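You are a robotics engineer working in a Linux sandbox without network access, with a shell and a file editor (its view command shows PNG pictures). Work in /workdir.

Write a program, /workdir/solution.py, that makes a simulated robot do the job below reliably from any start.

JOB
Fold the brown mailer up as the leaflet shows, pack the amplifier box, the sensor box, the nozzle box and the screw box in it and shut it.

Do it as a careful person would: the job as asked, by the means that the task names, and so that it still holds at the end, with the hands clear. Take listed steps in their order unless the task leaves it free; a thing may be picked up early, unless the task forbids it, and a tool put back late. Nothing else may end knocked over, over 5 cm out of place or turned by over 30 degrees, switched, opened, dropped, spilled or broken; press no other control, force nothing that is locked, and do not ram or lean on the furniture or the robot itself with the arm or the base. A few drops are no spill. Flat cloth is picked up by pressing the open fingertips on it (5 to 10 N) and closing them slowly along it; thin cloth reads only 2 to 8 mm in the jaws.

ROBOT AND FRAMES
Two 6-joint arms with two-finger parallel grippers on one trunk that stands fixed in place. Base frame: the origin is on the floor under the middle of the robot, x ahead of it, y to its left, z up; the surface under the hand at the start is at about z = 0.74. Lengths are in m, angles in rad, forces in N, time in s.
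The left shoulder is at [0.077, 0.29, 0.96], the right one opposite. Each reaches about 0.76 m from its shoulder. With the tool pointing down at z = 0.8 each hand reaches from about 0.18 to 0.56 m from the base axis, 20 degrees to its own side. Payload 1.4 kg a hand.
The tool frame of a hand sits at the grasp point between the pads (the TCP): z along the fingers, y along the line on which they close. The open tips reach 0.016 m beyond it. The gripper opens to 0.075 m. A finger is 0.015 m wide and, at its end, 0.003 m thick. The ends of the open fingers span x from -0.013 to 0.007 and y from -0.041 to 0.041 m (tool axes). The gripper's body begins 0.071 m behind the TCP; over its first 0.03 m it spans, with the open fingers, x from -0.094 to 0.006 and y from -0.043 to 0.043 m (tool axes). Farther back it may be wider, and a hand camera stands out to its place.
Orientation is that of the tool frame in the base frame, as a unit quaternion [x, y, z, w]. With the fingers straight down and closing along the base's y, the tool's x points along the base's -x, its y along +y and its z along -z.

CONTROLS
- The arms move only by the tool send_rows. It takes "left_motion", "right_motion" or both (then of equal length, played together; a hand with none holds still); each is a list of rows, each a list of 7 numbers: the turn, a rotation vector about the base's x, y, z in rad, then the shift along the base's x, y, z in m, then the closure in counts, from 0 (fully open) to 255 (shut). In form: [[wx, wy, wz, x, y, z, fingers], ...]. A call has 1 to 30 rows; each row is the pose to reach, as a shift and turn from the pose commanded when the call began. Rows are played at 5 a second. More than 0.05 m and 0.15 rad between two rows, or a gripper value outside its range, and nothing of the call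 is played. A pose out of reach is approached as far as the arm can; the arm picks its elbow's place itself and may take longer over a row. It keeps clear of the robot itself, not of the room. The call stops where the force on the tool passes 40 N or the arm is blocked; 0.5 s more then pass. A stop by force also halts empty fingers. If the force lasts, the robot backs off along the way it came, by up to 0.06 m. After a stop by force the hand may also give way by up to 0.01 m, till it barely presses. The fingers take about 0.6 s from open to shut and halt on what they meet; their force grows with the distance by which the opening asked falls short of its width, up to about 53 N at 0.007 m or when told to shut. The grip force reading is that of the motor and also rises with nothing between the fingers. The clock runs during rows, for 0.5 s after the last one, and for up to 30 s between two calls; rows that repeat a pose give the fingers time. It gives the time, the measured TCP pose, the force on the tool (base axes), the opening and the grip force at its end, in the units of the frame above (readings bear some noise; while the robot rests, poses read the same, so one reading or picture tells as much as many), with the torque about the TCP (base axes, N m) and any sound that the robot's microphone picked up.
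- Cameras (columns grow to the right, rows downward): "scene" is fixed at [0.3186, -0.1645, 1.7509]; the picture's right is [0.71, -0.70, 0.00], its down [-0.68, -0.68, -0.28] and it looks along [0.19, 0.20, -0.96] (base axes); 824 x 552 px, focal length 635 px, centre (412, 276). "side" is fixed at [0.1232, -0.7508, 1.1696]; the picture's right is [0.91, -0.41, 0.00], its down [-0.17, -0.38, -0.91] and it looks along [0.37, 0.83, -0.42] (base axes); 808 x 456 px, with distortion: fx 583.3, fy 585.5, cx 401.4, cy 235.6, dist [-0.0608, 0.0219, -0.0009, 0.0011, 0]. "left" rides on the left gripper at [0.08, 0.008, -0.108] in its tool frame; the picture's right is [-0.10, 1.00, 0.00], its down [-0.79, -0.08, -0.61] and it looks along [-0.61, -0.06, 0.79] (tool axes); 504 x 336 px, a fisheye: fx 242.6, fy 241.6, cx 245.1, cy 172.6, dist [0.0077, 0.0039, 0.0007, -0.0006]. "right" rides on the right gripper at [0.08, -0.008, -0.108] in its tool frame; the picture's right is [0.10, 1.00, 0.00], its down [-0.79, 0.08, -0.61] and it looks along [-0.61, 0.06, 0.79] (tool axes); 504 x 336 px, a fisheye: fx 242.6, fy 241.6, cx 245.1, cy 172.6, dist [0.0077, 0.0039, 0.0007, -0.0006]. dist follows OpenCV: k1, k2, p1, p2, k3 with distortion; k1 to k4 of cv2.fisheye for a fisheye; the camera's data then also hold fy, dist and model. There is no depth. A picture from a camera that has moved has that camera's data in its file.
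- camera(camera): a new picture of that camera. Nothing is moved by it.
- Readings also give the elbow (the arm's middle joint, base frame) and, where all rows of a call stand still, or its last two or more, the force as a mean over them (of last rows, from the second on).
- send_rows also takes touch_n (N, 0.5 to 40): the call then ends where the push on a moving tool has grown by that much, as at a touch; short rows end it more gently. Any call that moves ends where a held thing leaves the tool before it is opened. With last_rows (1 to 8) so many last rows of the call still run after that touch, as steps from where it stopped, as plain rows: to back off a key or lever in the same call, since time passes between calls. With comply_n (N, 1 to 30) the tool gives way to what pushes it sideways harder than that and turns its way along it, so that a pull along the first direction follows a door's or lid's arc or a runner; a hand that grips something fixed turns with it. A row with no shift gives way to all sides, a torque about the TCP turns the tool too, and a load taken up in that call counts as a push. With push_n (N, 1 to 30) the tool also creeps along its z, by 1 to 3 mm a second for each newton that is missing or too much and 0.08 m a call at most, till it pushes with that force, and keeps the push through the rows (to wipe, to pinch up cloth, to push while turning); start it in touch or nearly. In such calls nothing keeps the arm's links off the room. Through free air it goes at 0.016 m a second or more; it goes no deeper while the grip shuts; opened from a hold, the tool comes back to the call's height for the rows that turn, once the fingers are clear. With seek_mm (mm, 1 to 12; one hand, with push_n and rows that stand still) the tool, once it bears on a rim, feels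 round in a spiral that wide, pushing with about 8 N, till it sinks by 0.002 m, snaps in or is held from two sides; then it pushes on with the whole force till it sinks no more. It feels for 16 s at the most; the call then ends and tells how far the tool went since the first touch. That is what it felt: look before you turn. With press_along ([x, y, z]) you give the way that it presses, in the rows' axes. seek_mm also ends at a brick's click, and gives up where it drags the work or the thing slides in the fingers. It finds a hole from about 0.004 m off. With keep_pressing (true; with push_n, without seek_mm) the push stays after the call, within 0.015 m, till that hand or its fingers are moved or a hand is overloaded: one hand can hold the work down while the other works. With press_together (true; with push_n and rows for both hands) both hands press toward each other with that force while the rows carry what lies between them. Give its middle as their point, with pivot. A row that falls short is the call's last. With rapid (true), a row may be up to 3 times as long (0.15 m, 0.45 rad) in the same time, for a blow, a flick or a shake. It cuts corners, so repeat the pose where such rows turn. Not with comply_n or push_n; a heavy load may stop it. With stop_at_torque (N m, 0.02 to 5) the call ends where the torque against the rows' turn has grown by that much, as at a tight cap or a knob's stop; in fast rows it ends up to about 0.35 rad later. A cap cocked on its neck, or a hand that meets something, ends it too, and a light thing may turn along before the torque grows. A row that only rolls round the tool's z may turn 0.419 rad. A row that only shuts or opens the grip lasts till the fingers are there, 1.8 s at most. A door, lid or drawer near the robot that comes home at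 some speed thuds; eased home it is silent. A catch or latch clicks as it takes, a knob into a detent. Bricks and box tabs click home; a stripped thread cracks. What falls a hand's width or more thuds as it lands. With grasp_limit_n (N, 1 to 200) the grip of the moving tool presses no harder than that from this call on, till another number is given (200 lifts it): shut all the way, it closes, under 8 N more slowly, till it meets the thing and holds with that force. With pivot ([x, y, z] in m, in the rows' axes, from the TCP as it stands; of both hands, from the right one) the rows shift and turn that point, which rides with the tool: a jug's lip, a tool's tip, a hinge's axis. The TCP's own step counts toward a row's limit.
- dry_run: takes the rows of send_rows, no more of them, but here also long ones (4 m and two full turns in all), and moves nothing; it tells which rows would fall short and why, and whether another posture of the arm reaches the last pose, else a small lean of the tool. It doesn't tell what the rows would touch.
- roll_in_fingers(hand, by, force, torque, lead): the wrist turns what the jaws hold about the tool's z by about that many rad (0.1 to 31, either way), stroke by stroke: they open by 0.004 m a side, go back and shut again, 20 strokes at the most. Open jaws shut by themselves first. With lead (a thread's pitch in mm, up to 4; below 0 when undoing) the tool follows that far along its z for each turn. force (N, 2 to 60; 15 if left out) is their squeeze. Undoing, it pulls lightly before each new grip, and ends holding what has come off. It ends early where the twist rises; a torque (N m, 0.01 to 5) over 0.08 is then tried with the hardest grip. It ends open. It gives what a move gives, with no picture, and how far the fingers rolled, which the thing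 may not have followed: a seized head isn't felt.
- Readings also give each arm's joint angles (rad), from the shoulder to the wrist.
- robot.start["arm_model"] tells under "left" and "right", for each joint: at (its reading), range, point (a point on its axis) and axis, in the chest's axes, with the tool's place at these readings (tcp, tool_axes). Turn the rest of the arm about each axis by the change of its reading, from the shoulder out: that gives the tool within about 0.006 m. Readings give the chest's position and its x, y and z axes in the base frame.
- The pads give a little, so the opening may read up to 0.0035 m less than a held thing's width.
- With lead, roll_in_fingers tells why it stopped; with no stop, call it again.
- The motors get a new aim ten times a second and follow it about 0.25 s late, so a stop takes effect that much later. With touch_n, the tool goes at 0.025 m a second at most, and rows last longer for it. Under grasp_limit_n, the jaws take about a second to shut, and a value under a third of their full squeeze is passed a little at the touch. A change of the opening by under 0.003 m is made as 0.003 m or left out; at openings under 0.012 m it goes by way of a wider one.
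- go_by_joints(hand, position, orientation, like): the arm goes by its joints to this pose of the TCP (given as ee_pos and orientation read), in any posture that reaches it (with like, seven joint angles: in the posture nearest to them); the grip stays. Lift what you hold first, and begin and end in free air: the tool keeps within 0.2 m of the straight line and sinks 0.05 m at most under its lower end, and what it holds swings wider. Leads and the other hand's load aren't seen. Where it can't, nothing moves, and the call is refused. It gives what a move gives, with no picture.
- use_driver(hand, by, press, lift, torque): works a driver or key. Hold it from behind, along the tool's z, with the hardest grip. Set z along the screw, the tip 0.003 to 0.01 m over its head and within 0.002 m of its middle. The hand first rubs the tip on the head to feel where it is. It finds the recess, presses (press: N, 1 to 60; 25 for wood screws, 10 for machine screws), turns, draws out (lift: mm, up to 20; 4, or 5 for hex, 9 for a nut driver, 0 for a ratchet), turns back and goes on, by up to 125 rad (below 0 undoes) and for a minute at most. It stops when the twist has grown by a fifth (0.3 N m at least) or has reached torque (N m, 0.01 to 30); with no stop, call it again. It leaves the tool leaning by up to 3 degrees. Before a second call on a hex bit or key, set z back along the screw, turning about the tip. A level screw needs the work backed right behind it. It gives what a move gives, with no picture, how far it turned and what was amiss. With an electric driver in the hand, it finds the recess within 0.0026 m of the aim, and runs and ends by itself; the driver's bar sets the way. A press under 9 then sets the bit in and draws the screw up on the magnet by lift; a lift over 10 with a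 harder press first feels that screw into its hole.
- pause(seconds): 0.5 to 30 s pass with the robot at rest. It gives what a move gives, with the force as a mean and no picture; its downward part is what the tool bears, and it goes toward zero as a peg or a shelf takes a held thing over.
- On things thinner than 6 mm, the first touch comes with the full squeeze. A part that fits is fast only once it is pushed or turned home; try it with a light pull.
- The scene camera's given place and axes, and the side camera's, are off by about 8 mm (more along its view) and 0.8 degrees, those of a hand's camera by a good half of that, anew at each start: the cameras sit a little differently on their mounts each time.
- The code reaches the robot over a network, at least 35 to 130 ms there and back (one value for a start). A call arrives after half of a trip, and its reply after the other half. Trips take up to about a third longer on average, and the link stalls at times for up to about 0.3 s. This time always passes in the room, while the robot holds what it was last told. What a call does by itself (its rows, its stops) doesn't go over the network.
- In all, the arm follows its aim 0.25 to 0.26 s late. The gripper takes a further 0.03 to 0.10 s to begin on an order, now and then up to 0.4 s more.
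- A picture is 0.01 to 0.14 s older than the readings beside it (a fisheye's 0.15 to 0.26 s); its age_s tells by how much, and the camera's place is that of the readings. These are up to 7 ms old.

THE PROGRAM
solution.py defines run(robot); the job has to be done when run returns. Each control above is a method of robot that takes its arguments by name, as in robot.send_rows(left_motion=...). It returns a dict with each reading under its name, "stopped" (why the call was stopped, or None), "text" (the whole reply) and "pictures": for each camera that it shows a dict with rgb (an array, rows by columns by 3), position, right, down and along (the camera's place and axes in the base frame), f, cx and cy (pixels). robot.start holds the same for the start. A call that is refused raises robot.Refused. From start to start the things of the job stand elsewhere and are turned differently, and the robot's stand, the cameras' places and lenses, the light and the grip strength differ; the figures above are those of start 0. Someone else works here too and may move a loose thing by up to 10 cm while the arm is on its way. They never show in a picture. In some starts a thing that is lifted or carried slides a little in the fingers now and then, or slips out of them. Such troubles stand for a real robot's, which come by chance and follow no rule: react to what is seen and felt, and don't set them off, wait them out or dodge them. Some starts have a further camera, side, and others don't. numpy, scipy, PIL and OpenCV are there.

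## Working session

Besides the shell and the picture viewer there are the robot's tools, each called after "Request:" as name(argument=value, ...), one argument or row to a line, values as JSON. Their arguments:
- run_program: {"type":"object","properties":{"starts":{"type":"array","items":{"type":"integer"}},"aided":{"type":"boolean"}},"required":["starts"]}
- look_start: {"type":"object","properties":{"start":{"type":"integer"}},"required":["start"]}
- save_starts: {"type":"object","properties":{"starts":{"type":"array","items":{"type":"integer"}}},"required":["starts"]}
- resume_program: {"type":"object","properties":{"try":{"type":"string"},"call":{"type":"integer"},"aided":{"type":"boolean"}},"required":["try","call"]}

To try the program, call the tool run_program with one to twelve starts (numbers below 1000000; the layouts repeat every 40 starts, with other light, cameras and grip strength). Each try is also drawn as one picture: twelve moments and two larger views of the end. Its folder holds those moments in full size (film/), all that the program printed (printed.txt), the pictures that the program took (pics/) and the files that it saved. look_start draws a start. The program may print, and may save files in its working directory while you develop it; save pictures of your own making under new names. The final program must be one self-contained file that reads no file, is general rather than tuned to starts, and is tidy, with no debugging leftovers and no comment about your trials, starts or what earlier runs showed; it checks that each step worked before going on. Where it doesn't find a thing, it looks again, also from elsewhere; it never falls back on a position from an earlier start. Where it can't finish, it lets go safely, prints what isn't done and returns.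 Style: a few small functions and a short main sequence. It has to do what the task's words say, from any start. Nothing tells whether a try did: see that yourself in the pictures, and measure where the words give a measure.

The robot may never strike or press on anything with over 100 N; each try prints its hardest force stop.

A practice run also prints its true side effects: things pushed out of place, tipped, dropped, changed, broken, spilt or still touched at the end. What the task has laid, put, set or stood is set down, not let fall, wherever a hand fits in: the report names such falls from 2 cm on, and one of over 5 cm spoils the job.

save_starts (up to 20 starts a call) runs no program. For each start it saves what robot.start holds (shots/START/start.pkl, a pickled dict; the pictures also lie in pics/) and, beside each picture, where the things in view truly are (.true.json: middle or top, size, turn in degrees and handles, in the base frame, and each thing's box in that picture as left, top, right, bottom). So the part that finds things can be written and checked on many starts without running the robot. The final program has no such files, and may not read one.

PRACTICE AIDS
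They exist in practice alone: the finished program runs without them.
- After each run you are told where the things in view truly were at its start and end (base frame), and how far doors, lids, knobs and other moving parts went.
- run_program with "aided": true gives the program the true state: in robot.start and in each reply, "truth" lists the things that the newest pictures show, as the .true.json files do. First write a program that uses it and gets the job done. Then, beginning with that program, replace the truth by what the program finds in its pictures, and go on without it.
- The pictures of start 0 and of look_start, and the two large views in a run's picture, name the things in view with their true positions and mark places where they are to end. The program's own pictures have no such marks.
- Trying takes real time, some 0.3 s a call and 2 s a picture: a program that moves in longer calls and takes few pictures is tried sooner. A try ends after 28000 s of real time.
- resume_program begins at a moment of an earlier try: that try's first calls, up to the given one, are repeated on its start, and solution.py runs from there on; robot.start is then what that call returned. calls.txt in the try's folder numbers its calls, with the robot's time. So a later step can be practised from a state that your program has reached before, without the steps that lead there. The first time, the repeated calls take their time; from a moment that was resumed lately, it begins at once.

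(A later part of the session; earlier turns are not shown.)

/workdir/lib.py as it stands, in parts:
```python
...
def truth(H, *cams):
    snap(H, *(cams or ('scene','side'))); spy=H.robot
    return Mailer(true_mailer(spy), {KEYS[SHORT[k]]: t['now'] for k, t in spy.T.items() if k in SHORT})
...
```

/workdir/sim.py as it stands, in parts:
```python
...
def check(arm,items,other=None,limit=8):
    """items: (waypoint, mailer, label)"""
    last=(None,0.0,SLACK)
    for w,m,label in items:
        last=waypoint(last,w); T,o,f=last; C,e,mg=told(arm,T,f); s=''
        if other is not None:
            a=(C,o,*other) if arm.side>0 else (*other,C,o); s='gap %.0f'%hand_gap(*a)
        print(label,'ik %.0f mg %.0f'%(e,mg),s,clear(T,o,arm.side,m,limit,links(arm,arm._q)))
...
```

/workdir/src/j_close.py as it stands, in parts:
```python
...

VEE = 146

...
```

```bash
cd /workdir && cat src/e_model.py src/f_look.py
```

```text
# ---------------------------------------------------------------- the mailer's panels

def mirrored(half):
    return half + [(u, -v) for u, v in reversed(half)]


def panel_table():
    """Each panel's parent, a point of its crease, its outward direction and its outline, in mm."""
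    panels = {
        "floor": (None, (0, 0), (1, 0), mirrored([(-54, 93.2), (54, 93.2)])),
        "front": ("floor", (-54, 0), (-1, 0), mirrored([(-101.5, 0.1), (-104, 6.5), (-111.7, 9.5), (-111.7, 90), (-54, 90)])),
        "back": ("floor", (54, 0), (1, 0), mirrored([(54, 90), (112, 90)])),
        "lid": ("back", (112, 0), (1, 0), mirrored([(112, 82), (217, 82)])),
        "flap": ("lid", (217, 0), (1, 0), mirrored([(217, 78.5), (250, 78.5), (263.5, 73), (270, 58)]))}
    ear = [(57, 90), (57, 136), (61, 140.5), (94, 140.5), (108, 116), (110, 90)]
    for name, parent, hinge, outline in (
            ("front ear", "front", 90, [(-u, v) for u, v in ear]),
            ("back ear", "back", 90, ear),
            ("wing", "lid", 82, [(114.5, 82), (117, 94), (122, 104), (131, 114), (143, 123), (159, 132),
                                 (194, 132), (209.5, 84.5), (209.5, 82)]),
            ("outer", "floor", 93.2, [(-55.3, 93.2), (-55.3, 151.3), (55.3, 151.3), (55.3, 93.2)]),
            ("top", "outer", 151.3, [(-51.5, 151.3), (-51.5, 158.1), (51.5, 158.1), (51.5, 151.3)]),
            ("inner", "top", 158.1, [(-51.3, 158.1), (-48.8, 214.5), (48.8, 214.5), (51.3, 158.1)])):
        for side in (1, -1):
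            panels[name, side] = (parent if parent in panels else (parent, side), (0, side * hinge), (0, side),
                                  [(u, side * v) for u, v in outline])
    return panels


PANELS = panel_table()
CORNERS = {name: MM * np.array([(u, v, z) for u, v in panel[3] for z in (0, 3)]) for name, panel in PANELS.items()}


@lru_cache(maxsize=1000)
def crease(name, degrees):
    _, point, (du, dv), _ = PANELS[name]
    return about(np.r_[point, 1.5] * MM, [dv, -du, 0], np.radians(degrees))


class Mailer:
    """Where the mailer lies and how far each crease is bent, in degrees."""

    def __init__(self, place, angles=None):
        self.place, self.angles = place, {name: 0.0 for name in PANELS} | (angles or {})

    def bent(self, angles):
        return Mailer(self.place, self.angles | angles)

    def frame(self, name):
        """What takes a panel's points from where they lie in the flat blank to where they are."""
        parent = PANELS[name][0]
        return self.frame(parent) @ crease(name, self.angles[name]) if parent else self.place

    def solids(self):
        return [apply(self.frame(name), corners) for name, corners in CORNERS.items()]

    def point(self, name, u, v, z=0):
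        return apply(self.frame(name), MM * np.array([u, v, z]))

    def outward(self, name):
        return self.frame(name)[:3, :2] @ PANELS[name][2]

    def normal(self, name):
        """The way a panel moves as it is folded."""
        return self.frame(name)[:3, 2]


# ---------------------------------------------------------------- finding things

SIZES = {"amplifier": (84, 36), "sensor": (56, 38), "nozzle": (72, 28), "screw": (46, 34)}
COLOURS = {"amplifier": (175, 172, 168), "nozzle": (190, 155, 55), "screw": (50, 110, 65), "sensor": (45, 80, 145)}
GREY, BROWN, LABEL, PRINT = (118, 122, 128), (115, 88, 60), (190, 188, 184), (150, 148, 145)
BOX_HEIGHT = 0.018
TABLE_SIZE = np.array([0.445, 0.85])
SQUARE = np.array([(1, 1), (1, -1), (-1, -1), (-1, 1)]) / 2


def box_picture(name, ground, yaw, foot, cell):
    """How a box looks in a plan of its top, in which its foot appears shifted."""
    size = MM * np.array(SIZES[name])
    half = int((np.linalg.norm(size) / 2 + 0.004) / cell)
    picture = np.full((4 * (2 * half + 1),) * 2 + (3,), ground, np.uint8)
    top, label, text = (SQUARE * size * share @ turn([0, 0, yaw])[:2, :2].T for share in (1, 0.84, (0.7, 0.58)))
    for corners, colour in ((np.r_[top, top + foot], 0.65 * np.array(COLOURS[name])), (top, COLOURS[name]),
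                            (label, LABEL), (text, PRINT)):
        hull = cv2.convexHull(np.int32(16 * (4 * (corners[:, ::-1] / cell + half) + 1.5)))
        cv2.fillConvexPoly(picture, hull, tuple(map(float, colour)), shift=4)
    return cv2.resize(picture, None, fx=0.25, fy=0.25, interpolation=cv2.INTER_AREA).astype(np.float32)


def tints(rgb):
    """Brightness and two colour differences, on a scale on which the light only adds a constant."""
    return np.log(cv2.GaussianBlur(rgb, (0, 0), 0.7) + 8) @ np.float32([[0.3, 0.7, -0.6], [0.3, 0, 1.2], [0.3, -0.7, -0.6]])


def match_box(view, name, ground, low, high, cell, yaws):
    """The pose in a rectangle of the table at which the picture looks most like a box, and how much so."""
    xs, ys = (np.arange(a - 0.05, b + 0.05, cell) for a, b in zip(low, high))
    plan = tints(view.plan(view.rgb, xs, ys, TABLE + BOX_HEIGHT).astype(np.float32))
    sight = view.T[:3, 3] - np.r_[np.add(low, high) / 2, TABLE]
    best = -1, None
    for yaw in yaws:
        picture = box_picture(name, ground, yaw, BOX_HEIGHT * sight[:2] / sight[2], cell)
        near = cv2.dilate(np.uint8((picture != ground).any(2)), np.ones((2 * round(0.004 / cell) + 1,) * 2))
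        scores = cv2.matchTemplate(plan, tints(picture), cv2.TM_CCOEFF_NORMED, mask=near if ground == BROWN else None)
        _, score, _, (j, i) = cv2.minMaxLoc(np.nan_to_num(scores, posinf=0))
        if score > best[0]:
            best = score, flat(xs[i + len(picture) // 2], ys[j + len(picture) // 2], yaw)
    return best


def find_box(view, name, low, high, ground=GREY):
    """A box's pose and how well it is seen."""
    _, box = match_box(view, name, ground, low, high, 0.003, np.radians(np.arange(0, 180, 10)))
    return match_box(view, name, ground, box[:2, 3] - 0.005, box[:2, 3] + 0.005, MM,
                     yaw_of(box) + np.radians(np.arange(-12, 13, 1.5)))


def rises(grey):
    """How much a plan's brightness rises at each of its rows."""
    rise = np.clip(np.log(grey[4:] + 4) - np.log(grey[:-4] + 4), -0.5, 0.5)
    return np.pad((rise * (grey[4:] * grey[:-4] > 0)).mean(1), 2)


def find_table(grey, view, blank):
    """The table's part before the leaflet, as its near right and its far left corner."""
    cell, (x, y) = 0.002, blank[:2, 3]
    deep, wide = np.int32(np.round(TABLE_SIZE / cell))
    xs = x + np.arange(-0.3, TABLE_SIZE[0], cell)
    edge, foot = (rises(view.plan(grey, xs, y + np.arange(-half, half, cell))) for half in (0.38, 0.15))
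    near = xs[np.argmax(edge[:-deep] + 0.3 * foot[deep:])]
    ys = y + np.arange(-0.6, 0.6, cell)
    sides = rises(view.plan(grey, near + np.arange(0.03, 0.55, cell), ys).T)
    right = ys[np.argmax(sides[:-wide] - sides[wide:])]
    return np.array([near, right]), np.array([near, right]) + TABLE_SIZE


def cover(view, solids, zoom=1):
    """The pixels that these convex solids hide."""
    mask = np.zeros(np.multiply(view.grey.shape, zoom), np.uint8)
    pixels = np.int32(16 * np.clip(zoom * view.project(np.concatenate(solids)) - 0.5, -5000, 5000))
    for corners in np.split(pixels, np.cumsum([len(solid) for solid in solids])[:-1]):
        cv2.fillConvexPoly(mask, cv2.convexHull(corners), 1, shift=4)
    return mask


def filled(card):
    """Count what is enclosed by card as card."""
    outlines, _ = cv2.findContours(np.uint8(card > 0), cv2.RETR_EXTERNAL, cv2.CHAIN_APPROX_SIMPLE)
    inside = cv2.drawContours(np.zeros(card.shape, np.uint8), outlines, -1, 1, cv2.FILLED)
    return np.where(cv2.erode(inside, np.ones((5, 5))), 1, card)


def fit_mailer(view, card, expected, first):
    """Shift, turn and bend the expected mailer till it covers the card in the picture and nothing else.
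    Returns how well it does so, and the mailer."""
    ears = [name for name in PANELS if "ear" in name[0]]
    names = ["back", "lid"] + ears
    names += [name for name in PANELS if name not in names and name != "floor"]
    if expected.angles["inner", 1] and expected.angles["inner", -1]:
        names = ["back", "lid", "flap", ("wing", 1), ("wing", -1)]
    cost = np.array([1, 1, 2] + [0.3 if name in ears else {"lid": 1.5, "back": 10}.get(name, 4) for name in names])
    moves = list(np.eye(len(cost)))
    moves.insert(5, moves[3] - moves[4])
    card = cv2.resize(card, None, fx=2, fy=2)

    def shape(x):
        return Mailer(expected.place @ pose(turn([0, 0, x[2] / 150]), [x[0] * MM, x[1] * MM, 0]),
                      expected.angles | {name: expected.angles[name] + by for name, by in zip(names, x[3:])})

    def score(x):
        solids = shape(x).solids()
        if min(solid[:, 2].min() for solid in solids) < TABLE - 0.0015:
            return -np.inf
        mask = cover(view, solids, 2)
        return cv2.mean(card, mask)[0] * cv2.countNonZero(mask) / 4 - cost @ np.abs(x)

    x = np.zeros(len(cost))
    best = score(x)
    for count, steps in (first, (10, (12, 6, 3, 1.5)), (None, (6, 3, 1.5, 0.7))):
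        for step in steps:
            before = -np.inf
            while best > before + 3:
                before = best
                for move, by in product(moves[:count], (step, -step)):
                    while (new := score(x + by * move)) > best:
                        x, best = x + by * move, new
    return best, shape(x)


class Eye:
    """The calibrated scene camera, and what it has learnt of the room from its first picture."""

    def __init__(self, hands, view, blank):
        self.hands, self.T = hands, view.T
        self.table = low, high = find_table(view.grey * self.free(view), view, blank)
        corners = (low + high + [0.2, 0]) / 2 + SQUARE * (high - low + [0.17, -0.03])
        top = cover(view, [np.c_[corners, np.full(4, TABLE)]]) > 0
        card = cover(view, Mailer(blank).solids())
        self.brown = np.median(view.brown[top & (card == 0)]), np.median(view.brown[card > 0])
        self.dark = np.where(top, -1.0, 0.5) * np.median(view.grey[card > 0])
        drawings = np.uint8(self.card(view) > -0.3) > cv2.dilate(card, np.ones((7, 7)))
        self.plain = 1 - cv2.dilate(np.uint8(drawings), np.ones((3, 3)))

    def free(self, view):
        return 1 - cover(view, [solid for arm in self.hands.both for solid in arm.solids()])

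    def card(self, view):
        """For each pixel 1 where it shows card and -1 where it does not."""
        table, card = self.brown
        return np.float32(np.clip(np.minimum(4 * (view.brown - (table + card) / 2) / (card - table),
                                             (view.grey - self.dark) / 15), -1, 1))

    def view(self, arm=None):
        if arm:
            self.hands.pause()
            return View(self.hands.picture(arm.name), arm.true_pose() @ arm.lens)
        return View(self.hands.picture("scene"), self.T)

    def mailer(self, place, *shapes):
        """The mailer as it lies now. The search starts from this place, with each of these sets of angles."""
        view = self.view()
        card = filled(self.card(view) * self.plain * self.free(view))
        fits = []
        for first in ((6, (4, 2)), (3, (64, 32, 16, 8, 4, 2)), (2, (64, 32, 16, 8))):
            fits += [fit_mailer(view, card, Mailer(place, angles), first) for angles in shapes]
            score, mailer = max(fits, key=lambda fit: fit[0])
            self.quality = score / card[card > 0].sum()
            if self.quality > 0.95:
                break
        if self.quality < 0.8:
            raise Failed("the mailer does not look as it should")
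        return mailer

    def boxes(self, names):
        """Where these boxes are on the table. The hands' cameras look for what the scene camera misses."""
        found, (low, high) = {}, self.table
        for arm in (None, *self.hands.both):
            if arm:
                self.hands.travel({arm: [pose(attitude(0, 5, 0), [0.42, 0.25 * arm.side, 1.0])]})
            view = self.view(arm)
            if arm:
                park(self.hands, arm)
            matches = {name: find_box(view, name, low, high + [0.1, 0]) for name in SIZES.keys() - found.keys()}
            for name, (score, box) in sorted(matches.items(), key=lambda match: -match[1][0]):
                print('   box', name, '%.2f' % score, box[:2, 3] / MM)
                if score > 0.6 and all(gap(box, other)[0] > 0.025 for other in found.values()):
                    found[name] = box
            if found.keys() >= set(names):
                break
        return {name: found[name] for name in names if name in found}

    def packed(self, mailer, name):
        middle, reach = mailer.place[:2, 3], np.array([0.035, 0.065])
        score, box = find_box(self.view(), name, middle - reach, middle + reach, BROWN)
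        print('   packed', name, '%.2f' % score, apply(inverse(mailer.place), box[:3, 3]) / MM)
        return score > 0.62
```

View /workdir/v/m.png

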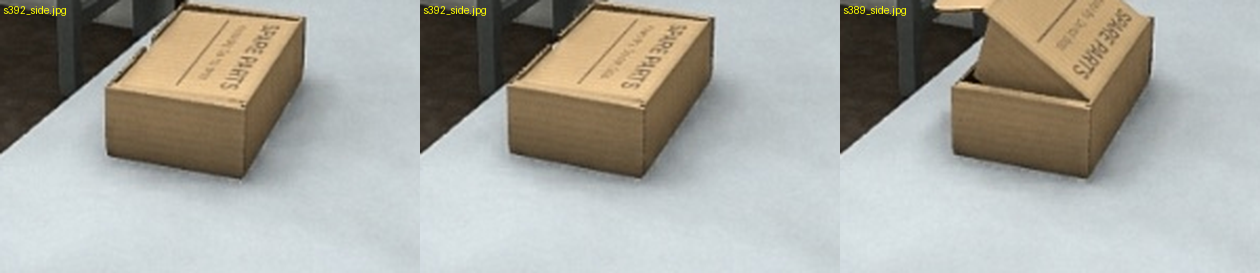

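```bash
cd /workdir && sed -i 's/^VEE = 146/VEE = 137/' src/j_close.py
cat src/g_fold.py src/h_sides.py src/k_main.py
```

```text
# ---------------------------------------------------------------- folding

DOWN = np.array([0, 0, -1.0])


def at(frame, x, y, z, yaw=0, lean=0, toward=0, pad=0.0):
    """A hand's pose in a frame, in mm and degrees. With pad, the place is that of the point so
    far along the closing line, as a rule one fingertip."""
    return frame @ pose(attitude(yaw, lean, toward), MM * np.array([x, y, z])) @ pose(p=[0, -pad * MM, 0])


def along(frame, *force):
    return frame[:3, :3] @ np.array(force, float)


def polar(radius, degrees):
    return radius * np.cos(np.radians(degrees)), radius * np.sin(np.radians(degrees))


def turned(frame, degrees):
    return frame @ pose(turn([0, 0, np.radians(degrees)]))


def above(T, height):
    return shifted(T, [0, 0, height * MM])


def landing(T):
    """The last centimetre of a way down, in steps short enough for a soft touch."""
    return [above(T, height) for height in (14, 11, 8, 5, 2.5, 0)]


def edge_lift(R, side, shapes, panel, spot, hinge, squeeze, opening=OPEN):
    """The path on which an open hand's outer pad bears on a flat panel's edge and carries it up.
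    shapes are the mailers that it passes through."""
    def hand(shape, out=0.0):
        return pose(R, shape.point(panel, *spot) + out * MM * shape.outward(panel) - R[:, 1] * side * opening / 2)

    first, inward = shapes[0], -shapes[0].outward(panel)
    path = [(above(hand(first, 7), 50), opening), *landing(hand(first, 7)), 3 * DOWN,
            (hand(first), 0.6 * squeeze * inward + 3 * DOWN), (hand(first, -2), squeeze * inward + 2 * DOWN)]
    path += [(hand(shape, -2), squeeze * unit((hinge - shape.point(panel, *spot)) * [1, 1, 0.6]))
             for shape in shapes[1:]]
    return path + [SLACK, hand(shapes[3], 25)]


def run_paths(hands, paths, speed=0.07):
    """Go to the paths' beginnings briskly and follow them with care."""
    return (hands.travel({arm: path[:1] for arm, path in paths.items()})
            or hands.move({arm: path[1:] for arm, path in paths.items()}, speed=speed))


def press_path(T, push):
    return [(above(T, 70), SHUT), *landing(T), push]


def drag(hands, points, places, force=5):
    """Press each hand's shut fingers on a point of the mailer and take it through these places."""
    paths = {}
    for arm, point in points.items():
        R = attitude(-90 * arm.side, 20, -90 * arm.side)
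        track = [pose(R, apply(place, np.r_[point, CARD + MM])) for place in places]
        down = np.array([0, 0, -force])
        paths[arm] = [(above(track[0], 70), SHUT), *landing(track[0]), down]
        paths[arm] += [(B, down + 0.55 * force * unit(B[:3, 3] - A[:3, 3])) for A, B in zip(track, track[1:])]
        paths[arm] += [track[-1], down, SLACK, above(track[-1], 70)]
    hands.travel({arm: path[:1] for arm, path in paths.items()})
    hands.move({arm: path[1:] for arm, path in paths.items()}, speed=0.08)


SPOTS = MM * np.array([(u, side * v) for u, v in ((-83, 115), (83, 115), (0, 135), (0, 180), (175, 105), (240, 50))
                       for side in (1, -1)])


def stroke(hands, mailer, goal, near, force=7):
    """Drag the flat blank toward a goal, turning it by 50 degrees at most. The fingers hold best
    on small panels far from the middle."""
    share = min(1, np.radians(50) / (gap(mailer, goal)[1] + 1e-9))
    places = [between(mailer, goal, t) for t in np.linspace(0, share, 7)]
    tracks = np.array([apply(place, np.c_[SPOTS, np.zeros(len(SPOTS))]) for place in places])
    beyond = np.maximum(0, near - tracks[..., 0].min(0)) + np.maximum(0, tracks[..., 0].max(0) - 0.56)
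    points = {arm: SPOTS[np.argmax((arm.side * tracks[..., 1]).min(0) - 10 * beyond)] for arm in hands.both}
    drag(hands, points, places, force)
    return places[4]


def touch(shape, panel, spot, R, force=0, drag=0):
    """A waypoint on which shut fingers push a panel on, sliding toward its crease if there is drag."""
    return pose(R, shape.point(panel, *spot)), force * (shape.normal(panel) - drag * shape.outward(panel))


def back_off(T, by):
    return T @ pose(p=[0, 0, -by * MM])


# ---------------------------------------------------------------- back and front wall, lid to one side

RISE = [(50, 60, 7, 0), (70, 60, 7, 0), (90, 58, 7.5, 0), (110, 54, 8, 0.2), (130, 46, 8, 0.45)]
FLATTEN = [(140, 27, 13, 0.45), (147, 22, 22, 0.45)]
EASE = [(138, 27, 6, 0.45), (125, 35, 2, 0.45), (105, 45, 0, 0), (80, 55, 0, 0), (55, 58, 0, 0)]


def lid_and_front_hand(hands, mailer):
    return (hands.left, hands.right) if mailer.place[1, 0] > 0 else (hands.right, hands.left)


def facing(mailer, yaw, lean, toward):
    """A hand's attitude, counted from the mailer's axis that points away from the robot."""
    return turned(mailer.place, -90 * np.sign(mailer.place[1, 0]))[:3, :3] @ attitude(yaw, lean, toward)


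def inward(mailer, arm, lean):
    return facing(mailer, 0, lean, -90 * arm.side)


def wall_arc(mailer, arm, wall, spot, rows):
    return [touch(mailer.bent({wall: angle}), wall, spot, inward(mailer, arm, lean), force, drag)
            for angle, lean, force, drag in rows]


def flatten_wall(hands, mailer, arm, wall, spot):
    """Press a wall down and keep it there till its crease has set."""
    hands.move({arm: wall_arc(mailer, arm, wall, spot, FLATTEN)}, speed=0.04)
    hands.robot.pause(seconds=20)
    dbg(hands, 'flat')
    hands.move({arm: wall_arc(mailer, arm, wall, spot, EASE)}, speed=0.07)
    hands.move({arm: [back_off(arm.goal, 60), shifted(back_off(arm.goal, 60), [0, 0.12 * arm.side, 0])]}, speed=0.15)


def swing_lid(hands, mailer, arm):
    """Raise the tuck flap's edge off the table, take the flap and swing the lid and back wall up by it."""
    shapes = [mailer.bent({"back": min(0.3 * a, 5), "lid": a - min(0.3 * a, 5), "flap": min(0.3 * a, 7)})
              for a in (0, 3, 7, 12, 18, 24, 30, 36, 40)]
    path = edge_lift(inward(mailer, arm, 7), arm.side, shapes, "flap", (270, 0), mailer.point("back", 54, 0, 1.5), 10.5)
    run_paths(hands, {arm: path[:10]})
    hands.move({arm: path[10:]}, speed=0.1)
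    dbg(hands, 'lifted')
    R = inward(mailer, arm, 60)
    ready, under = (pose(R, mailer.point("floor", u, 0, 6) - arm.side * R[:, 1] * 0.0275) for u in (290, 242))
    hands.move({arm: [(above(ready, 45), 0.055), above(ready, 15)]})
    hands.move({arm: [ready, under]}, speed=0.04)

    def swung(back, lid, force=1):
        shape = mailer.bent({"back": back, "lid": lid})
        return (pose(inward(mailer, arm, max(18, 90 - back - lid)), shape.point("flap", 237, 0, 1.5)),
                force * (3 * shape.normal("flap") + 2 * shape.outward("flap")))

    hands.move({arm: [(swung(8, 12)[0], 0.015), SHUT, swung(10, 14, 0), swung(25, 15), swung(45, 15), swung(75, 12)]}, speed=0.1)
    dbg(hands, 'swung')
    hands.move({arm: [swung(45, 12, 0), 0.05, back_off(swung(45, 12)[0], 70)]})


def fold_back(hands, mailer):
    arm, holder = lid_and_front_hand(hands, mailer)
    u = mailer.place[:3, 0]
    R = inward(mailer, holder, 58)
    run_paths(hands, {holder: press_path(pose(R, mailer.point("floor", -10, 0, 4)), 15 * DOWN + 5 * u)})
    swing_lid(hands, mailer, arm)
    dbg(hands, 'let go')
    hands.move({arm: [(wall_arc(mailer, arm, "back", (304, 0), [(25, 50, 0, 0)])[0][0], SHUT),
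                      *wall_arc(mailer, arm, "back", (224, 0), [(10, 60, 0, 0)]),
                      *wall_arc(mailer, arm, "back", (109, 0), [(28, 60, 0, 0)])]}, speed=0.15)
    hands.move({arm: wall_arc(mailer, arm, "back", (104, 0), RISE + [(138, 30, 15, 0.45)])})
    dbg(hands, '138')
    shape = mailer.bent({"back": 138})
    hands.move({holder: [SLACK, back_off(holder.goal, 90),
                         *[touch(shape.bent({"lid": a}), "lid", (207, 0), R, 0) for a in (10,)],
                         *[touch(shape.bent({"lid": a}), "lid", (207, 0), R, 0)[0] for a in (-15,)],
                         (touch(shape.bent({"lid": -40}), "lid", (207, 0), R, 0)[0], -2.5 * shape.bent({"lid": -40}).normal("lid"))]})
    hands.robot.pause(seconds=10)
    dbg(hands, 'lid back')
    hands.move({holder: [(back_off(holder.goal, 170), SLACK)]})
    flatten_wall(hands, mailer, arm, "back", (104, 0))
    park(hands)


def fold_front(hands, mailer):
    lifter, arm = lid_and_front_hand(hands, mailer)
    spot = lambda r: (-54 - r, -30 * lifter.side)
    slope = 90 - mailer.angles["back"] - mailer.angles["lid"]
    grip = pose(turn(mailer.place[:3, 1] * np.radians(slope)) @ facing(mailer, 0, 10, 0), mailer.point("flap", 240, 0, 1.5))
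    hands.travel({lifter: [(above(back_off(grip, 50), 20), OPEN)],
                arm: [(wall_arc(mailer, arm, "front", spot(110), [(25, 60, 0, 0)])[0][0], SHUT)]})
    hands.move({lifter: [grip, SHUT, grip, above(grip, 70)]})
    dbg(hands, 'lifted')
    hands.move({arm: wall_arc(mailer, arm, "front", spot(80), [(4, 60, 0, 0)])
                + wall_arc(mailer, arm, "front", spot(30), [(10, 60, 0, 0)])}, speed=0.08)
    hands.move({lifter: [above(grip, 4), 0.03, OPEN, back_off(grip, 60)]})
    dbg(hands, 'propped')
    mailer = Mailer(shifted(mailer.place, along(mailer.place, 0.017, 0, 0)), mailer.angles)
    hold = pose(facing(mailer, 0, 25, 0), mailer.point("floor", 9, 10 * lifter.side, 4))
    hands.move({lifter: [(above(hold, 230), SHUT), above(hold, 30)]})
    hands.move({lifter: [above(hold, 24), above(hold, 20), above(hold, 17), *landing(hold), 17 * DOWN]}, speed=0.07)
    dbg(hands, 'held')
    hands.move({arm: wall_arc(mailer, arm, "front", spot(46), [(15, 60, 3, 0), (25, 60, 6, 0), (37, 60, 7, 0)] + RISE + [(139, 44, 13, 0.45)])}, speed=0.07)
    dbg(hands, '130')
    hands.move({lifter: [SLACK, above(lifter.goal, 230)]})
    flatten_wall(hands, mailer, arm, "front", spot(51))
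    park(hands)


def turn_upright(hands, mailer, place):
    """Lift the mailer by its tuck flap and set it down at this place."""
    arm = lid_and_front_hand(hands, mailer)[0]

    def grip(share):
        shape = Mailer(between(mailer.place, place, share), mailer.angles)
        return shape.frame("flap") @ pose(turn([0, np.radians(87), 0]) @ attitude(-90 * arm.side, 67, -90 * arm.side),
                                          MM * np.array([243, 40 * arm.side, 1.5]))

    hands.travel({arm: [(above(back_off(grip(0), 30), 50), OPEN)]})
    hands.move({arm: [grip(0), SHUT, grip(0), *[above(grip(share), 55) for share in (0, 0.33, 0.66, 1)],
                      above(grip(1), 3), 0.03, OPEN, above(back_off(grip(1), 60), 40)]})
    park(hands)


# ---------------------------------------------------------------- ears and side walls, lid away from the robot

def astride(mailer, side, inward, forward):
    """The attitude of a hand that comes from one side, with its closing line across the side wall."""
    return mailer.place[:3, :3] @ turn([-side * np.radians(inward), 0, 0]) @ attitude(0, forward, 0)


def aside(mailer, T, side, v=230, z=170):
    """A pose moved out to one side of the mailer and up."""
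    u = apply(inverse(mailer.place), T[:3, 3])[0]
    return pose(T[:3, :3], apply(mailer.place, [u, side * v * MM, z * MM]))


def hold_floor(hands, mailer, arm, opening):
    """Press on the floor with spread fingers, which also keep the front and back wall from leaning in."""
    T = at(mailer.place, 0, 24 * arm.side, 4, -90 * arm.side, 40, -90 * arm.side)
    hands.travel({arm: [(aside(mailer, T, arm.side), SHUT), above(back_off(T, 60), 70), above(T, 25)]})
    hands.move({arm: [above(T, 18), opening, *landing(T), 15 * DOWN]}, speed=0.07)


def leave_floor(hands, mailer, arm):
    T = arm.goal
    hands.move({arm: [SLACK, above(T, 8), 0.02, above(back_off(T, 60), 70), aside(mailer, T, arm.side)]}, speed=0.15)


EAR_ARCS = {"front ear": [(-70, 90, 35, 90), (-30, 90, 35, 90), (15, 90, 35, 90), (60, 90, 38, 90), (95, 90, 42, 90),
                          (118, 90, 45, 85), (138, 90, 45, 80)],
            "back ear": [(-72, 0, 58, 90), (-30, 0, 58, 90), (15, 0, 58, 88), (60, 20, 56, 80), (95, 50, 54, 70),
                         (118, 72, 52, 63), (136, 82, 49, 59)]}


def fold_ear(hands, mailer, arm, name):
    side, ear = arm.side, (name, arm.side)
    end = 1 if name == "back ear" else -1
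    path = [touch(mailer.bent({ear: angle}), ear, (74 * end, 129 * side),
                  mailer.place[:3, :3] @ attitude(-yaw * side, lean, -toward * side), 2 * (angle > -50))
            for angle, yaw, lean, toward in EAR_ARCS[name]]
    first, last = shifted(path[0][0], along(mailer.place, 0.014 * end, 0.004 * side, 0)), path[3][0]
    hands.move({arm: [(aside(mailer, first, side, 210, 110), SHUT), aside(mailer, first, side, 170, 40), first]}, speed=0.15)
    hands.move({arm: path}, speed=0.08)
    hands.robot.pause(seconds=15)
    hands.move({arm: [(path[-2][0], SLACK), path[-3][0], last]}, speed=0.06)
    hands.move({arm: [aside(mailer, last, side, 150, 45), aside(mailer, last, side, 200, 110)]}, speed=0.15)


def right_walls(hands, mailer, arm):
    """Push the front and the back wall up till their ears stand on the floor."""
    side = arm.side
    for wall, end, yaw, lean in (("front", -1, 90, 40), ("back", 1, 0, 68)):
        R = mailer.place[:3, :3] @ attitude(-yaw * side, lean, -90 * side)
        ready, near, home = (touch(mailer.bent({wall: angle}), wall, (90 * end, 76 * side), R, force)
                             for angle, force in ((45, 0), (75, 0), (94, 4)))
        first = shifted(ready[0], along(mailer.place, 0.005 * end, 0, 0.008))
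        hands.move({arm: [(aside(mailer, first, side, 200, 110), SHUT), aside(mailer, first, side, 140, 50), first]}, speed=0.15)
        hands.move({arm: [near, home, home[0], (first, SLACK)]}, speed=0.05)
        hands.move({arm: [aside(mailer, first, side, 140, 50), aside(mailer, first, side, 200, 110)]}, speed=0.15)


def rolled(mailer, side, outer, bend):
    return mailer.bent({("outer", side): outer, ("top", side): bend / 2, ("inner", side): bend / 2})


def lift_path(mailer, side, top, squeeze):
    shapes = [rolled(mailer, side, a - min(0.3 * a, 8), 2 * min(0.3 * a, 8)) for a in (0, 4, 9, 15, 22, 30, 38, 46) if a <= top]
    return edge_lift(astride(mailer, side, 9, 16), side, shapes, ("inner", side), (-8, side * 214.5),
                     mailer.point("floor", -8, side * 93, 1.5), squeeze, 0.045)


# The three creases' angles, how far from the last one the upper fingertip pushes, the opening,
# the hand's lean inward and forward, and the push.
HOOK = [(2, 0, 0, 66, 0, 52, 5, 0), (2, 0, 0, 40, 0, 54, 5, 0), (6, 0, 0, 18, 0, 56, 8, 0), (20, 3, 6, 18, 0, 58, 10, 2),
        (40, 5, 10, 18, 10, 58, 14, 2.5), (65, 5, 10, 18, 35, 58, 18, 3), (88, 8, 10, 18, 45, 58, 22, 4)]
TUCK = [(90, 25, 12, 18, 45, 56, 24, 8), (90, 50, 12, 18, 45, 48, 26, 8.5), (90, 75, 12, 18, 45, 35, 26, 9),
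        (90, 95, 15, 19, 45, 22, 26, 9.5), (90, 92, 45, 24, 42, 8, 30, 5.5)]


def side_path(mailer, side, rows):
    path, inner = [], ("inner", side)
    for *angles, reach, opening, lean, forward, force in rows:
        shape = mailer.bent(dict(zip((("outer", side), ("top", side), inner), angles)))
        R = astride(mailer, side, lean, forward)
        tip = shape.point(inner, 0, side * (158 + reach))
        path.append((pose(R, tip + R[:, 1] * side * opening * MM / 2), opening * MM, force * shape.normal(inner)))
    return path


def lift_side(hands, mailer, arm, rounds=((38, 9.5), (46, 9))):
    for top, squeeze in rounds:
        run_paths(hands, {arm: lift_path(mailer, arm.side, top, squeeze)})


def tuck_side(hands, mailer, arm):
    path = side_path(mailer, arm.side, HOOK + TUCK)
    first = shifted(path[0][0], along(mailer.place, 0, 0.012 * arm.side, 0))
    hands.travel({arm: [(above(first, 40), SHUT), above(first, 12)]})
    hands.move({arm: path}, speed=0.07)


def seat_wall(hands, mailer, arm):
    """Pinch the double wall and press on it with the palm, till its tabs click into the floor."""
    def hand(u, z, forward):
        return pose(astride(mailer, arm.side, 0, forward), apply(mailer.place, MM * np.array([u, 90 * arm.side, z])))

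    home, force = hand(42, 15, 52), 15
    hands.move({arm: [(hand(18, 32, 40), 0.042, SLACK), hand(42, 28, 52), hand(42, 19, 52)]}, speed=0.05)
    hands.heard, arm.bearing = "", PALM
    hands.move({arm: [SHUT, SLACK]})
    dbg(hands, 'pinched', (arm.name,))
    for grip in (7, 7, 7, 4, 12):
        stopped = hands.move({arm: [(home, force * DOWN), home, home, home]}, grasp_limit_n=grip)
        dbg(hands, 'pressed %.0f' % force, (arm.name,))
        if hands.heard.count("click") > 1:
            break
        force += -4 if stopped else np.clip(36 - np.linalg.norm(arm.force), -4, 8)
    hands.move({arm: [0.014, (hand(42, 20, 52), SLACK), 0.04, hand(10, 85, 40), aside(mailer, hand(0, 0, 30), arm.side)]},
               grasp_limit_n=200)
    arm.bearing = FINGERTIPS
    return "click" in hands.heard


# ---------------------------------------------------------------- the job

def work_places(eye, blank):
    """Where the mailer is folded: first with its lid to one side, then with it away from the robot."""
    (near, right), (_, left) = eye.table
    side = np.sign(blank[1, 0])
    y = np.clip([-0.06 * side, 0], right + 0.25, left - 0.25)
    return flat(np.clip(near + 0.19, 0.39, 0.44), y[0], side * np.pi / 2), flat(max(0.39, near + 0.1), y[1], 0)


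def pair(name, degrees):
    return {(name, side): degrees for side in (1, -1)}


def side_wall(side):
    return {(name, side): 90 for name in ("outer", "top", "inner")}


FLAT = {}
BACK_UP = {"back": 95, "lid": -23} | pair("back ear", -44)
WALLS_UP = BACK_UP | {"front": 97} | pair("front ear", -44)
EARS_IN = {"front": 82, "back": 82, "lid": -22} | pair("front ear", 90) | pair("back ear", 90)
UPRIGHT = EARS_IN | {"front": 90, "back": 90}
OPEN_BOX = UPRIGHT | side_wall(1) | side_wall(-1)
WINGS_IN = OPEN_BOX | pair("wing", 90)
CLOSED = WINGS_IN | {"lid": 90, "flap": 90}


def make_room(hands, eye, mailer):
    """Set aside the boxes that lie where the mailer is folded."""
    zones, moved = busy_zones(mailer.place, *eye.places), set()
    for _ in range(12):
        boxes = eye.boxes(SLOTS)
        for name in SLOTS.keys() - boxes.keys():
            raise Failed(f"the {name} box was not found")
        names = [name for name in in_the_way(hands, zones, boxes) if name not in moved or room(zones, boxes[name][:2, 3]) < 0]
        if not names:
            return eye.mailer(mailer.place, FLAT)
        name, box = names[0], boxes[names[0]]
        for_other_hand = eye.places[1][0, 3] + 0.03, -0.08 * np.sign(box[1, 3])
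        if set_aside(hands, eye, name, box, parking_places(eye, zones, name, boxes) + [for_other_hand]):
            moved.add(name)
    raise Failed("the boxes could not be set aside")


def lay_sideways(hands, eye, mailer):
    place = eye.places[0]
    for _ in range(10):
        if np.less(gap(mailer.place, place), [0.018, 0.08]).all():
            return mailer
        guess = stroke(hands, mailer.place, place, eye.table[0][0] + 0.02)
        park(hands)
        mailer = eye.mailer(guess, FLAT)
    raise Failed("the blank could not be turned")


def raise_back(hands, eye, mailer):
    fold_back(hands, Mailer(mailer.place))
    mailer = eye.mailer(mailer.place, BACK_UP, FLAT)
    if mailer.angles["back"] < 70:
        raise Failed("the back wall is not up")
    return mailer


def raise_front(hands, eye, mailer):
    shape = {name: mailer.angles[name] for name in ("back", "lid")}
    fold_front(hands, Mailer(mailer.place, shape))
    mailer = eye.mailer(mailer.place, WALLS_UP, BACK_UP)
    if mailer.angles["front"] < 70:
        raise Failed("the front wall is not up")
    return mailer


def lay_upright(hands, eye, mailer):
    turn_upright(hands, mailer, eye.places[1])
    return eye.mailer(eye.places[1], WALLS_UP)


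def fold_ears(hands, eye, mailer):
    shape = WALLS_UP | {"front": 82, "back": 82}
    for arm in hands.both:
        mailer = Mailer(mailer.place, EARS_IN)
        hold_floor(hands, mailer, hands.other(arm), 0.071)
        for name in EAR_ARCS:
            fold_ear(hands, mailer, arm, name)
        leave_floor(hands, mailer, hands.other(arm))
        park(hands)
        shapes = [shape | {(name, arm.side): 90 for name in names} for names in (EAR_ARCS, ["front ear"], ["back ear"], [])]
        mailer, shape = eye.mailer(mailer.place, *shapes), shapes[0]
    return mailer


def roll_side(hands, eye, mailer, arm, before):
    holder, mailer = hands.other(arm), Mailer(mailer.place)
    hold_floor(hands, mailer, holder, 0.04)
    hands.move({holder: [along(mailer.place, 0, 4 * arm.side, -17)]})
    if not before:
        right_walls(hands, mailer, arm)
    lift_side(hands, mailer, arm)
    dbg(hands, 'lifted', (arm.name,))
    tuck_side(hands, mailer, arm)
    dbg(hands, 'tucked', (arm.name,))
    clicked = seat_wall(hands, mailer, arm)
    leave_floor(hands, mailer, holder)
    park(hands)
    mailer = eye.mailer(mailer.place, UPRIGHT | before | side_wall(arm.side), UPRIGHT | before)
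    if not clicked:
        raise Failed(f"the {arm.name} wall has not clicked in")
    return mailer


def roll_right(hands, eye, mailer):
    return roll_side(hands, eye, mailer, hands.right, {})


def roll_left(hands, eye, mailer):
    return roll_side(hands, eye, mailer, hands.left, side_wall(-1))


def pack_box(hands, eye, mailer, name):
    put = False
    for _ in range(5):
        box = eye.boxes([name]).get(name)
        if box is None and not put:
            break
        if box is None or within(rectangle(mailer.place, -54, 54, 90), box[:2, 3]) > 0:
            return mailer
        put = stow(hands, eye, mailer, name, box)
        mailer = eye.mailer(mailer.place, OPEN_BOX, OPEN_BOX | {"lid": 5})
        if eye.packed(mailer, name):
            return mailer
    raise Failed(f"the {name} box is not packed")


def pack(hands, eye, mailer):
    for name in SLOTS:
        mailer = pack_box(hands, eye, mailer, name)
    return mailer


def fold_wings(hands, eye, mailer):
    shape = {"front": 90, "back": 90, "lid": mailer.angles["back"] + mailer.angles["lid"] - 90}
    for arm in (hands.right, hands.left):
        mailer = Mailer(mailer.place, shape)
        hold_front(hands, mailer, hands.other(arm))
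        bend_wing(hands, mailer, arm)
        fold_wing(hands, mailer, arm)
        leave_front(hands, mailer, hands.other(arm))
        park(hands)
        mailer = eye.mailer(mailer.place, WINGS_IN, OPEN_BOX | {("wing", -1): 90}, OPEN_BOX)
    return mailer


def shut(hands, eye, mailer):
    mailer = Mailer(mailer.place, {"front": 90, "back": 90, "lid": mailer.angles["back"] + mailer.angles["lid"] - 90})
    hold_front(hands, mailer, hands.right)
    bend_flap(hands, mailer, hands.left)
    shut_lid(hands, mailer, hands.left)
    return eye.mailer(mailer.place, CLOSED, WINGS_IN)


STEPS = [make_room, lay_sideways, raise_back, raise_front, lay_upright, fold_ears, roll_right, roll_left, pack, fold_wings, shut]
```

```bash
cd /workdir && cat src/i_pack.py && grep -n "^def \|^class \|^    def " src/c_vision.py src/d_calib.py && sed -n '/^def rest_pose/,/^def survey/p' src/d_calib.py && sed -n '/^def calibrate/,$p' src/d_calib.py
```

```text
# ---------------------------------------------------------------- the small boxes

# For each box: how it is turned in the hand, the hand's lean, and its way in as u, v and height in mm.
# On its way the sensor box pushes the amplifier box aside.
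SLOTS = {"amplifier": (0, 28, [(0, 34, 18), (2, 34, 0)]),
         "sensor": (90, 36, [(10, -23, 18), (10, -23, 3), (12, -12, 3), (12, 2, 3), (27, 1, 2), (27, 1, 0)]),
         "nozzle": (0, 28, [(2, -51, 18), (2, -47, 0)]),
         "screw": (90, 19, [(-14, 0, 24), (-19, 0, 0)])}
GRIP_HEIGHT = 3


def by_joints(arm, T, start=None):
    """Waypoints for a long way through free air, on which no joint winds up against its stop."""
    first, last = arm.solve(arm.goal if start is None else start)[0], arm.solve(T, arm.home)[0]
    ends = [arm.forward(q) for q in (first, last)]
    shares = np.linspace(0, 1, 2 + int(np.abs(last - first).max() / 0.3))[1:-1]
    return [pose(arm.forward(first + t * (last - first))[:3, :3], between(*ends, t)[:3, 3]) for t in shares] + [T]


def reaches(arm, T, margin):
    near = np.linalg.norm(apply(T, [-0.044, 0, -0.18]) - arm.points[1]) < 0.57 - 0.15 * margin
    return near and all(reach_margin(arm, above(T, height)) > margin for height in (0, 80))


def hold(turned_by, lean):
    """A hand's pose in a box's frame."""
    return at(turned(np.eye(4), turned_by), 0, 0, GRIP_HEIGHT, 0, lean, 0)


def span(name, turned_by):
    return MM * SIZES[name][turned_by % 180 == 0]


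def packing_holds(name):
    turned_by, lean, _ = SLOTS[name]
    return [(turned_by + flip, lean) for flip in (0, 180)]


def any_holds(name):
    turns = [SLOTS[name][0] + by for by in (0, 180, 90, 270) if span(name, SLOTS[name][0] + by) < 0.06]
    return [(turned_by, lean) for lean in (28, 10, 45, 56) for turned_by in turns]


def grips(hands, box, holds, skews=(0,), margins=(0.15,)):
    """The arms that reach a box with one of these holds, the nearer one first. A box that is
    taken askew turns straight between the fingers."""
    arms = sorted(hands.both, key=lambda arm: -arm.side * box[1, 3])
    for skew, margin, arm, held in product(skews, margins, arms, holds):
        if reaches(arm, turned(box, skew) @ hold(*held), margin):
            yield arm, held, turned(box, skew) @ hold(*held)


def holds(arm, width):
    return abs(arm.width - width) < 0.005


def take_box(hands, eye, arm, name, box, grip, width):
    """Pick a box up, if it is still there when the hand arrives."""
    hands.travel({arm: [(arm.goal, min(OPEN, width + 0.03))] + by_joints(arm, above(grip, 80)) + [above(grip, 45)]})
    score, seen = find_box(eye.view(arm), name, box[:2, 3] - 0.02, box[:2, 3] + 0.02)
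    print('   hand sees', name, '%.2f' % score, (seen[:2, 3] - box[:2, 3]) / MM)
    if score < 0.45 or gap(seen, box)[0] > 0.014:
        return False
    grip = shifted(grip, 0.35 * (seen - box)[:3, 3])
    hands.move({arm: [above(grip, 30), above(grip, 20), above(grip, 10), above(grip, 4), grip]})
    hands.move({arm: [SHUT, grip, grip, grip]}, grasp_limit_n=22)
    return holds(arm, width) and not hands.move({arm: [above(grip, 80)]}, carrying=True)


def put_box(hands, arm, width, way, via=()):
    """Carry a box to the beginning of a way down, follow that and let go."""
    for T in (*via, above(way[0], 62)):
        if hands.travel({arm: by_joints(arm, T)}, carrying=True) or not holds(arm, width):
            return False
    if (hands.move({arm: [above(way[0], 25)]}, speed=0.1, carrying=True)
            or hands.move({arm: [*way, 1.5 * DOWN]}, speed=0.045, carrying=True)):
        return False
    arm.opening = arm.width - 0.002
    hands.move({arm: [width + 0.005, (way[-1], SLACK), above(way[-1], 14), above(way[-1], 85)]}, grasp_limit_n=200)
    return True


def straight_down(T):
    return [above(T, 18), T]


def move_box(hands, eye, arm, name, box, grip, width, way, via=()):
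    """Take a box and put it down elsewhere. If the way is barred, it goes back to where it was."""
    done = take_box(hands, eye, arm, name, box, grip, width) and put_box(hands, arm, width, way, via)
    if not done and arm.opening == SHUT and holds(arm, width):
        put_box(hands, arm, width, straight_down(grip), [above(arm.goal, 60)])
    lifted = above(arm.goal, max(0.0, TABLE + 0.09 - arm.goal[2, 3]) / MM)
    hands.move({arm: [min(OPEN, width + 0.01), lifted]}, grasp_limit_n=200)
    if done and via:
        hands.travel({arm: list(via)})
    park(hands, arm)
    return done


def outline(place, corners):
    return apply(place, np.c_[corners, np.zeros(len(corners))])[:, :2]


def rectangle(place, first, last, half):
    return outline(place, MM * np.array([(first, half), (last, half), (last, -half), (first, -half)]))


def busy_zones(blank, sideways, upright):
    """The parts of the table over which the mailer or the hands pass while it is folded."""
    zones = [outline(pose(between(blank, sideways, t)[:3, :3], between(blank, sideways, min(1, t + ahead))[:3, 3]), OUTLINE)
             for t in np.linspace(0, 1, 10) for ahead in (0, 0.3)]
    zones += [rectangle(between(sideways, upright, t), -90, 90, 220) for t in np.linspace(0, 1, 5)]
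    zones += [rectangle(sideways, -200, 340, 55), rectangle(shifted(sideways, [0.055, 0, 0]), -255, 0, 75)]
    return zones + [rectangle(upright, -70, 70, 320), rectangle(upright, 0, 300, 150)]


def room(zones, point):
    return -max(within(zone, point) for zone in zones)


def radius(name):
    return MM * np.hypot(*SIZES[name]) / 2


def parking_places(eye, zones, name, boxes):
    """Spots on the table that are clear of the zones and of the other boxes, the best first."""
    low, high = eye.table
    middle = flat(high[0], (low[1] + high[1]) / 2, 0)
    zones = zones + [rectangle(middle, -20, 300, 200)]
    spots = []
    for spot in product(np.arange(low[0] + 0.06, high[0] + 0.1, 0.02), np.arange(low[1] + 0.055, high[1] - 0.05, 0.02)):
        free = min([room(zones, np.array(spot))] + [np.linalg.norm(box[:2, 3] - spot) - radius(other) - 0.01
                                                   for other, box in boxes.items() if other != name]) - radius(name)
        if free > -0.02:
            spots.append((0.05 * np.linalg.norm(boxes[name][:2, 3] - spot) - min(free, 0.02), spot))
    return [spot for _, spot in sorted(spots)]


def set_aside(hands, eye, name, box, spots):
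    """Move a box to the first of these spots that the hand reaches and from where it can be packed."""
    options = list(islice(grips(hands, box, any_holds(name), (0, 15, -15, 30, -30), (0.12, 0.05)), 4))
    for spot, (arm, held, grip), yaw in product(spots, options, (0, 40, -40)):
        goal = flat(*spot, np.radians(yaw - held[0]))
        if (arm.side * spot[1] > -0.15 and reaches(arm, goal @ hold(*held), 0.12)
                and any(grips(hands, goal, packing_holds(name), margins=(0.2,)))):
            print('park', name, arm.name, np.array(spot) / MM)
            return move_box(hands, eye, arm, name, box, grip, span(name, held[0]), straight_down(goal @ hold(*held)))
    raise Failed(f"there is no place for the {name} box")


def in_the_way(hands, zones, boxes):
    return [name for name, box in boxes.items() if room(zones, box[:2, 3]) < radius(name)
            or not any(grips(hands, box, packing_holds(name)))]


def stow(hands, eye, mailer, name, box):
    """Put a box in its place in the mailer, or first to where the hand can take it as it has to."""
    for arm, held, grip in grips(hands, box, packing_holds(name), (0, 15, -15), (0.15, 0.06)):
        way = [at(mailer.place, u, v, CARD / MM + GRIP_HEIGHT + height, 0, held[1], 0) for u, v, height in SLOTS[name][2]]
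        via = pose(way[0][:3, :3], apply(mailer.place, [-0.015, 0.23 * arm.side, 0.1]))
        return move_box(hands, eye, arm, name, box, grip, span(name, held[0]), way, [via])
    boxes = eye.boxes(list(SLOTS)[list(SLOTS).index(name):]) | {name: box}
    set_aside(hands, eye, name, box, parking_places(eye, [rectangle(mailer.place, -100, 300, 170)], name, boxes))
    return False
src/c_vision.py:3:class View:
src/c_vision.py:6:    def __init__(self, data, T=None):
src/c_vision.py:14:    def project(self, points, T=None):
src/c_vision.py:32:    def inside(self, pixels, border=3):
src/c_vision.py:36:    def sample(self, image, pixels):
src/c_vision.py:39:    def plan(self, image, xs, ys, z=TABLE):
src/c_vision.py:46:def nudge(T, x):
src/c_vision.py:63:def within(polygon, point):
src/c_vision.py:68:def rim_points(polygon, step=0.004):
src/c_vision.py:83:def rim_hits(view, camera, reach):
src/c_vision.py:102:def fit_outline(view, camera, place, size, reaches):
src/c_vision.py:115:def slide(camera, x):
src/c_vision.py:119:def find_blank(view):
src/d_calib.py:13:def rest_pose(arm):
src/d_calib.py:17:def park(hands, *arms):
src/d_calib.py:24:def find_apex(views, guess):
src/d_calib.py:37:def fit_lens(views, nominal):
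src/d_calib.py:46:def reach_margin(arm, T):
src/d_calib.py:55:def look_poses(arm, blank):
src/d_calib.py:64:def survey(hands, arm, blank):
src/d_calib.py:84:def sightings(arm, shots, blank):
src/d_calib.py:96:def fit_arms(seen, blank):
src/d_calib.py:99:    def errors(arm, e):
src/d_calib.py:104:    def residuals(x):
src/d_calib.py:125:def see_blank(hands):
src/d_calib.py:137:def calibrate(hands):
def rest_pose(arm):
    return pose(attitude(), [0.16, 0.5 * arm.side, 0.95])


def park(hands, *arms):
    """Lift the hands and take them aside, out of the cameras' way."""
    arms = arms or hands.both
    hands.travel({arm: [shifted(arm.goal, [0, 0, max(0.0, 0.92 - arm.goal[2, 3])]), rest_pose(arm)]
                  for arm in arms})


def find_apex(views, guess):
    """The pixel of a fingertip's point, which stays dark in all of a hand's pictures."""
    grey = np.median([v.grey for v in views], 0)
    column, row = np.int32(guess)
    patch = cv2.resize(grey[row - 16:row + 20, column - 16:column + 16], None, fx=8, fy=8,
                       interpolation=cv2.INTER_CUBIC)
    dark = patch < (np.percentile(patch, 4) + np.percentile(patch, 70)) / 2
    _, labels, stats, _ = cv2.connectedComponentsWithStats(np.uint8(dark))
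    rows, columns = np.nonzero(labels == 1 + stats[1:, cv2.CC_STAT_AREA].argmax())
    top = rows < rows.min() + 12
    return np.array([column - 16 + (columns[top].mean() + 0.5) / 8, row - 16 + rows.min() / 8])


def fit_lens(views, nominal):
    """The hand camera's true pose on the hand, from where it sees the open fingertips."""
    tips = np.array([APEX * [1, s, 1] + [0, s * OPEN / 2, 0] for s in (-1, 1)])
    seen = np.array([find_apex(views, p) for p in views[0].project(tips, nominal)])
    fit = least_squares(lambda x: np.r_[(views[0].project(tips, nudge(nominal, x)) - seen).ravel() / 0.3,
                                        x[:3] / 0.004, x[3:] / 0.003], np.zeros(6))
    return nudge(nominal, fit.x)


def reach_margin(arm, T):
    """How far the nearest joint stays from its stop; below zero out of reach or too near the robot's stand."""
    q, miss = arm.solve(T, arm.home)
    bulges = apply(T, MM * np.array([(98, 0, -150), (98, 0, -116), (-44, 0, -215), (-94, 0, -100)]))
    if miss > MM or ((bulges[:, 0] < 0.195) & (bulges[:, 2] < 0.92)).any():
        return -1.0
    return min(np.min(q - arm.offset - arm.limits[:, 0]), np.min(arm.limits[:, 1] - q + arm.offset))


def look_poses(arm, blank):
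    """Varied poses from which the hand's camera sees the blank."""
    for yaw, lean, toward, dx, dy, height in LOOKS:
        place = np.array([min(blank[0, 3], 0.42), blank[1, 3], TABLE]) + MM * np.array([dx, dy * arm.side, height])
        poses = (pose(attitude(yaw * arm.side, lean, toward * arm.side), place + back * np.array([-0.5, arm.side, 0]))
                 for back in np.arange(0, 0.13, 0.02))
        yield from islice((T for T in poses if reach_margin(arm, T) > 0.08), 1)


def survey(hands, arm, blank):
def calibrate(hands):
    """Use the blank as a target to correct the arms and the scene camera.
    Returns the scene camera's view and the blank's pose."""
    _, blank = see_blank(hands)
    for _ in range(3):
        shots = {arm: survey(hands, arm, blank) for arm in hands.both}
        before, (scene, blank) = blank, see_blank(hands)
        if np.greater(gap(before, blank), [0.002, 0.01]).any():
            continue
        true_blank = blank
        for _ in range(3):
            seen = {arm: sightings(arm, shots[arm], true_blank) for arm in hands.both}
            true_blank = fit_arms(seen, blank)
        dbg_shots(hands, seen, shots, blank, true_blank)
        if min(map(len, seen.values())) >= 5:
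            scene.T = true_blank @ fit_outline(scene, inverse(blank) @ scene.T, nudge, 6, (4, 3, 2))[0]
            return scene, true_blank
    raise Failed("the flat mailer was not seen well enough")
```

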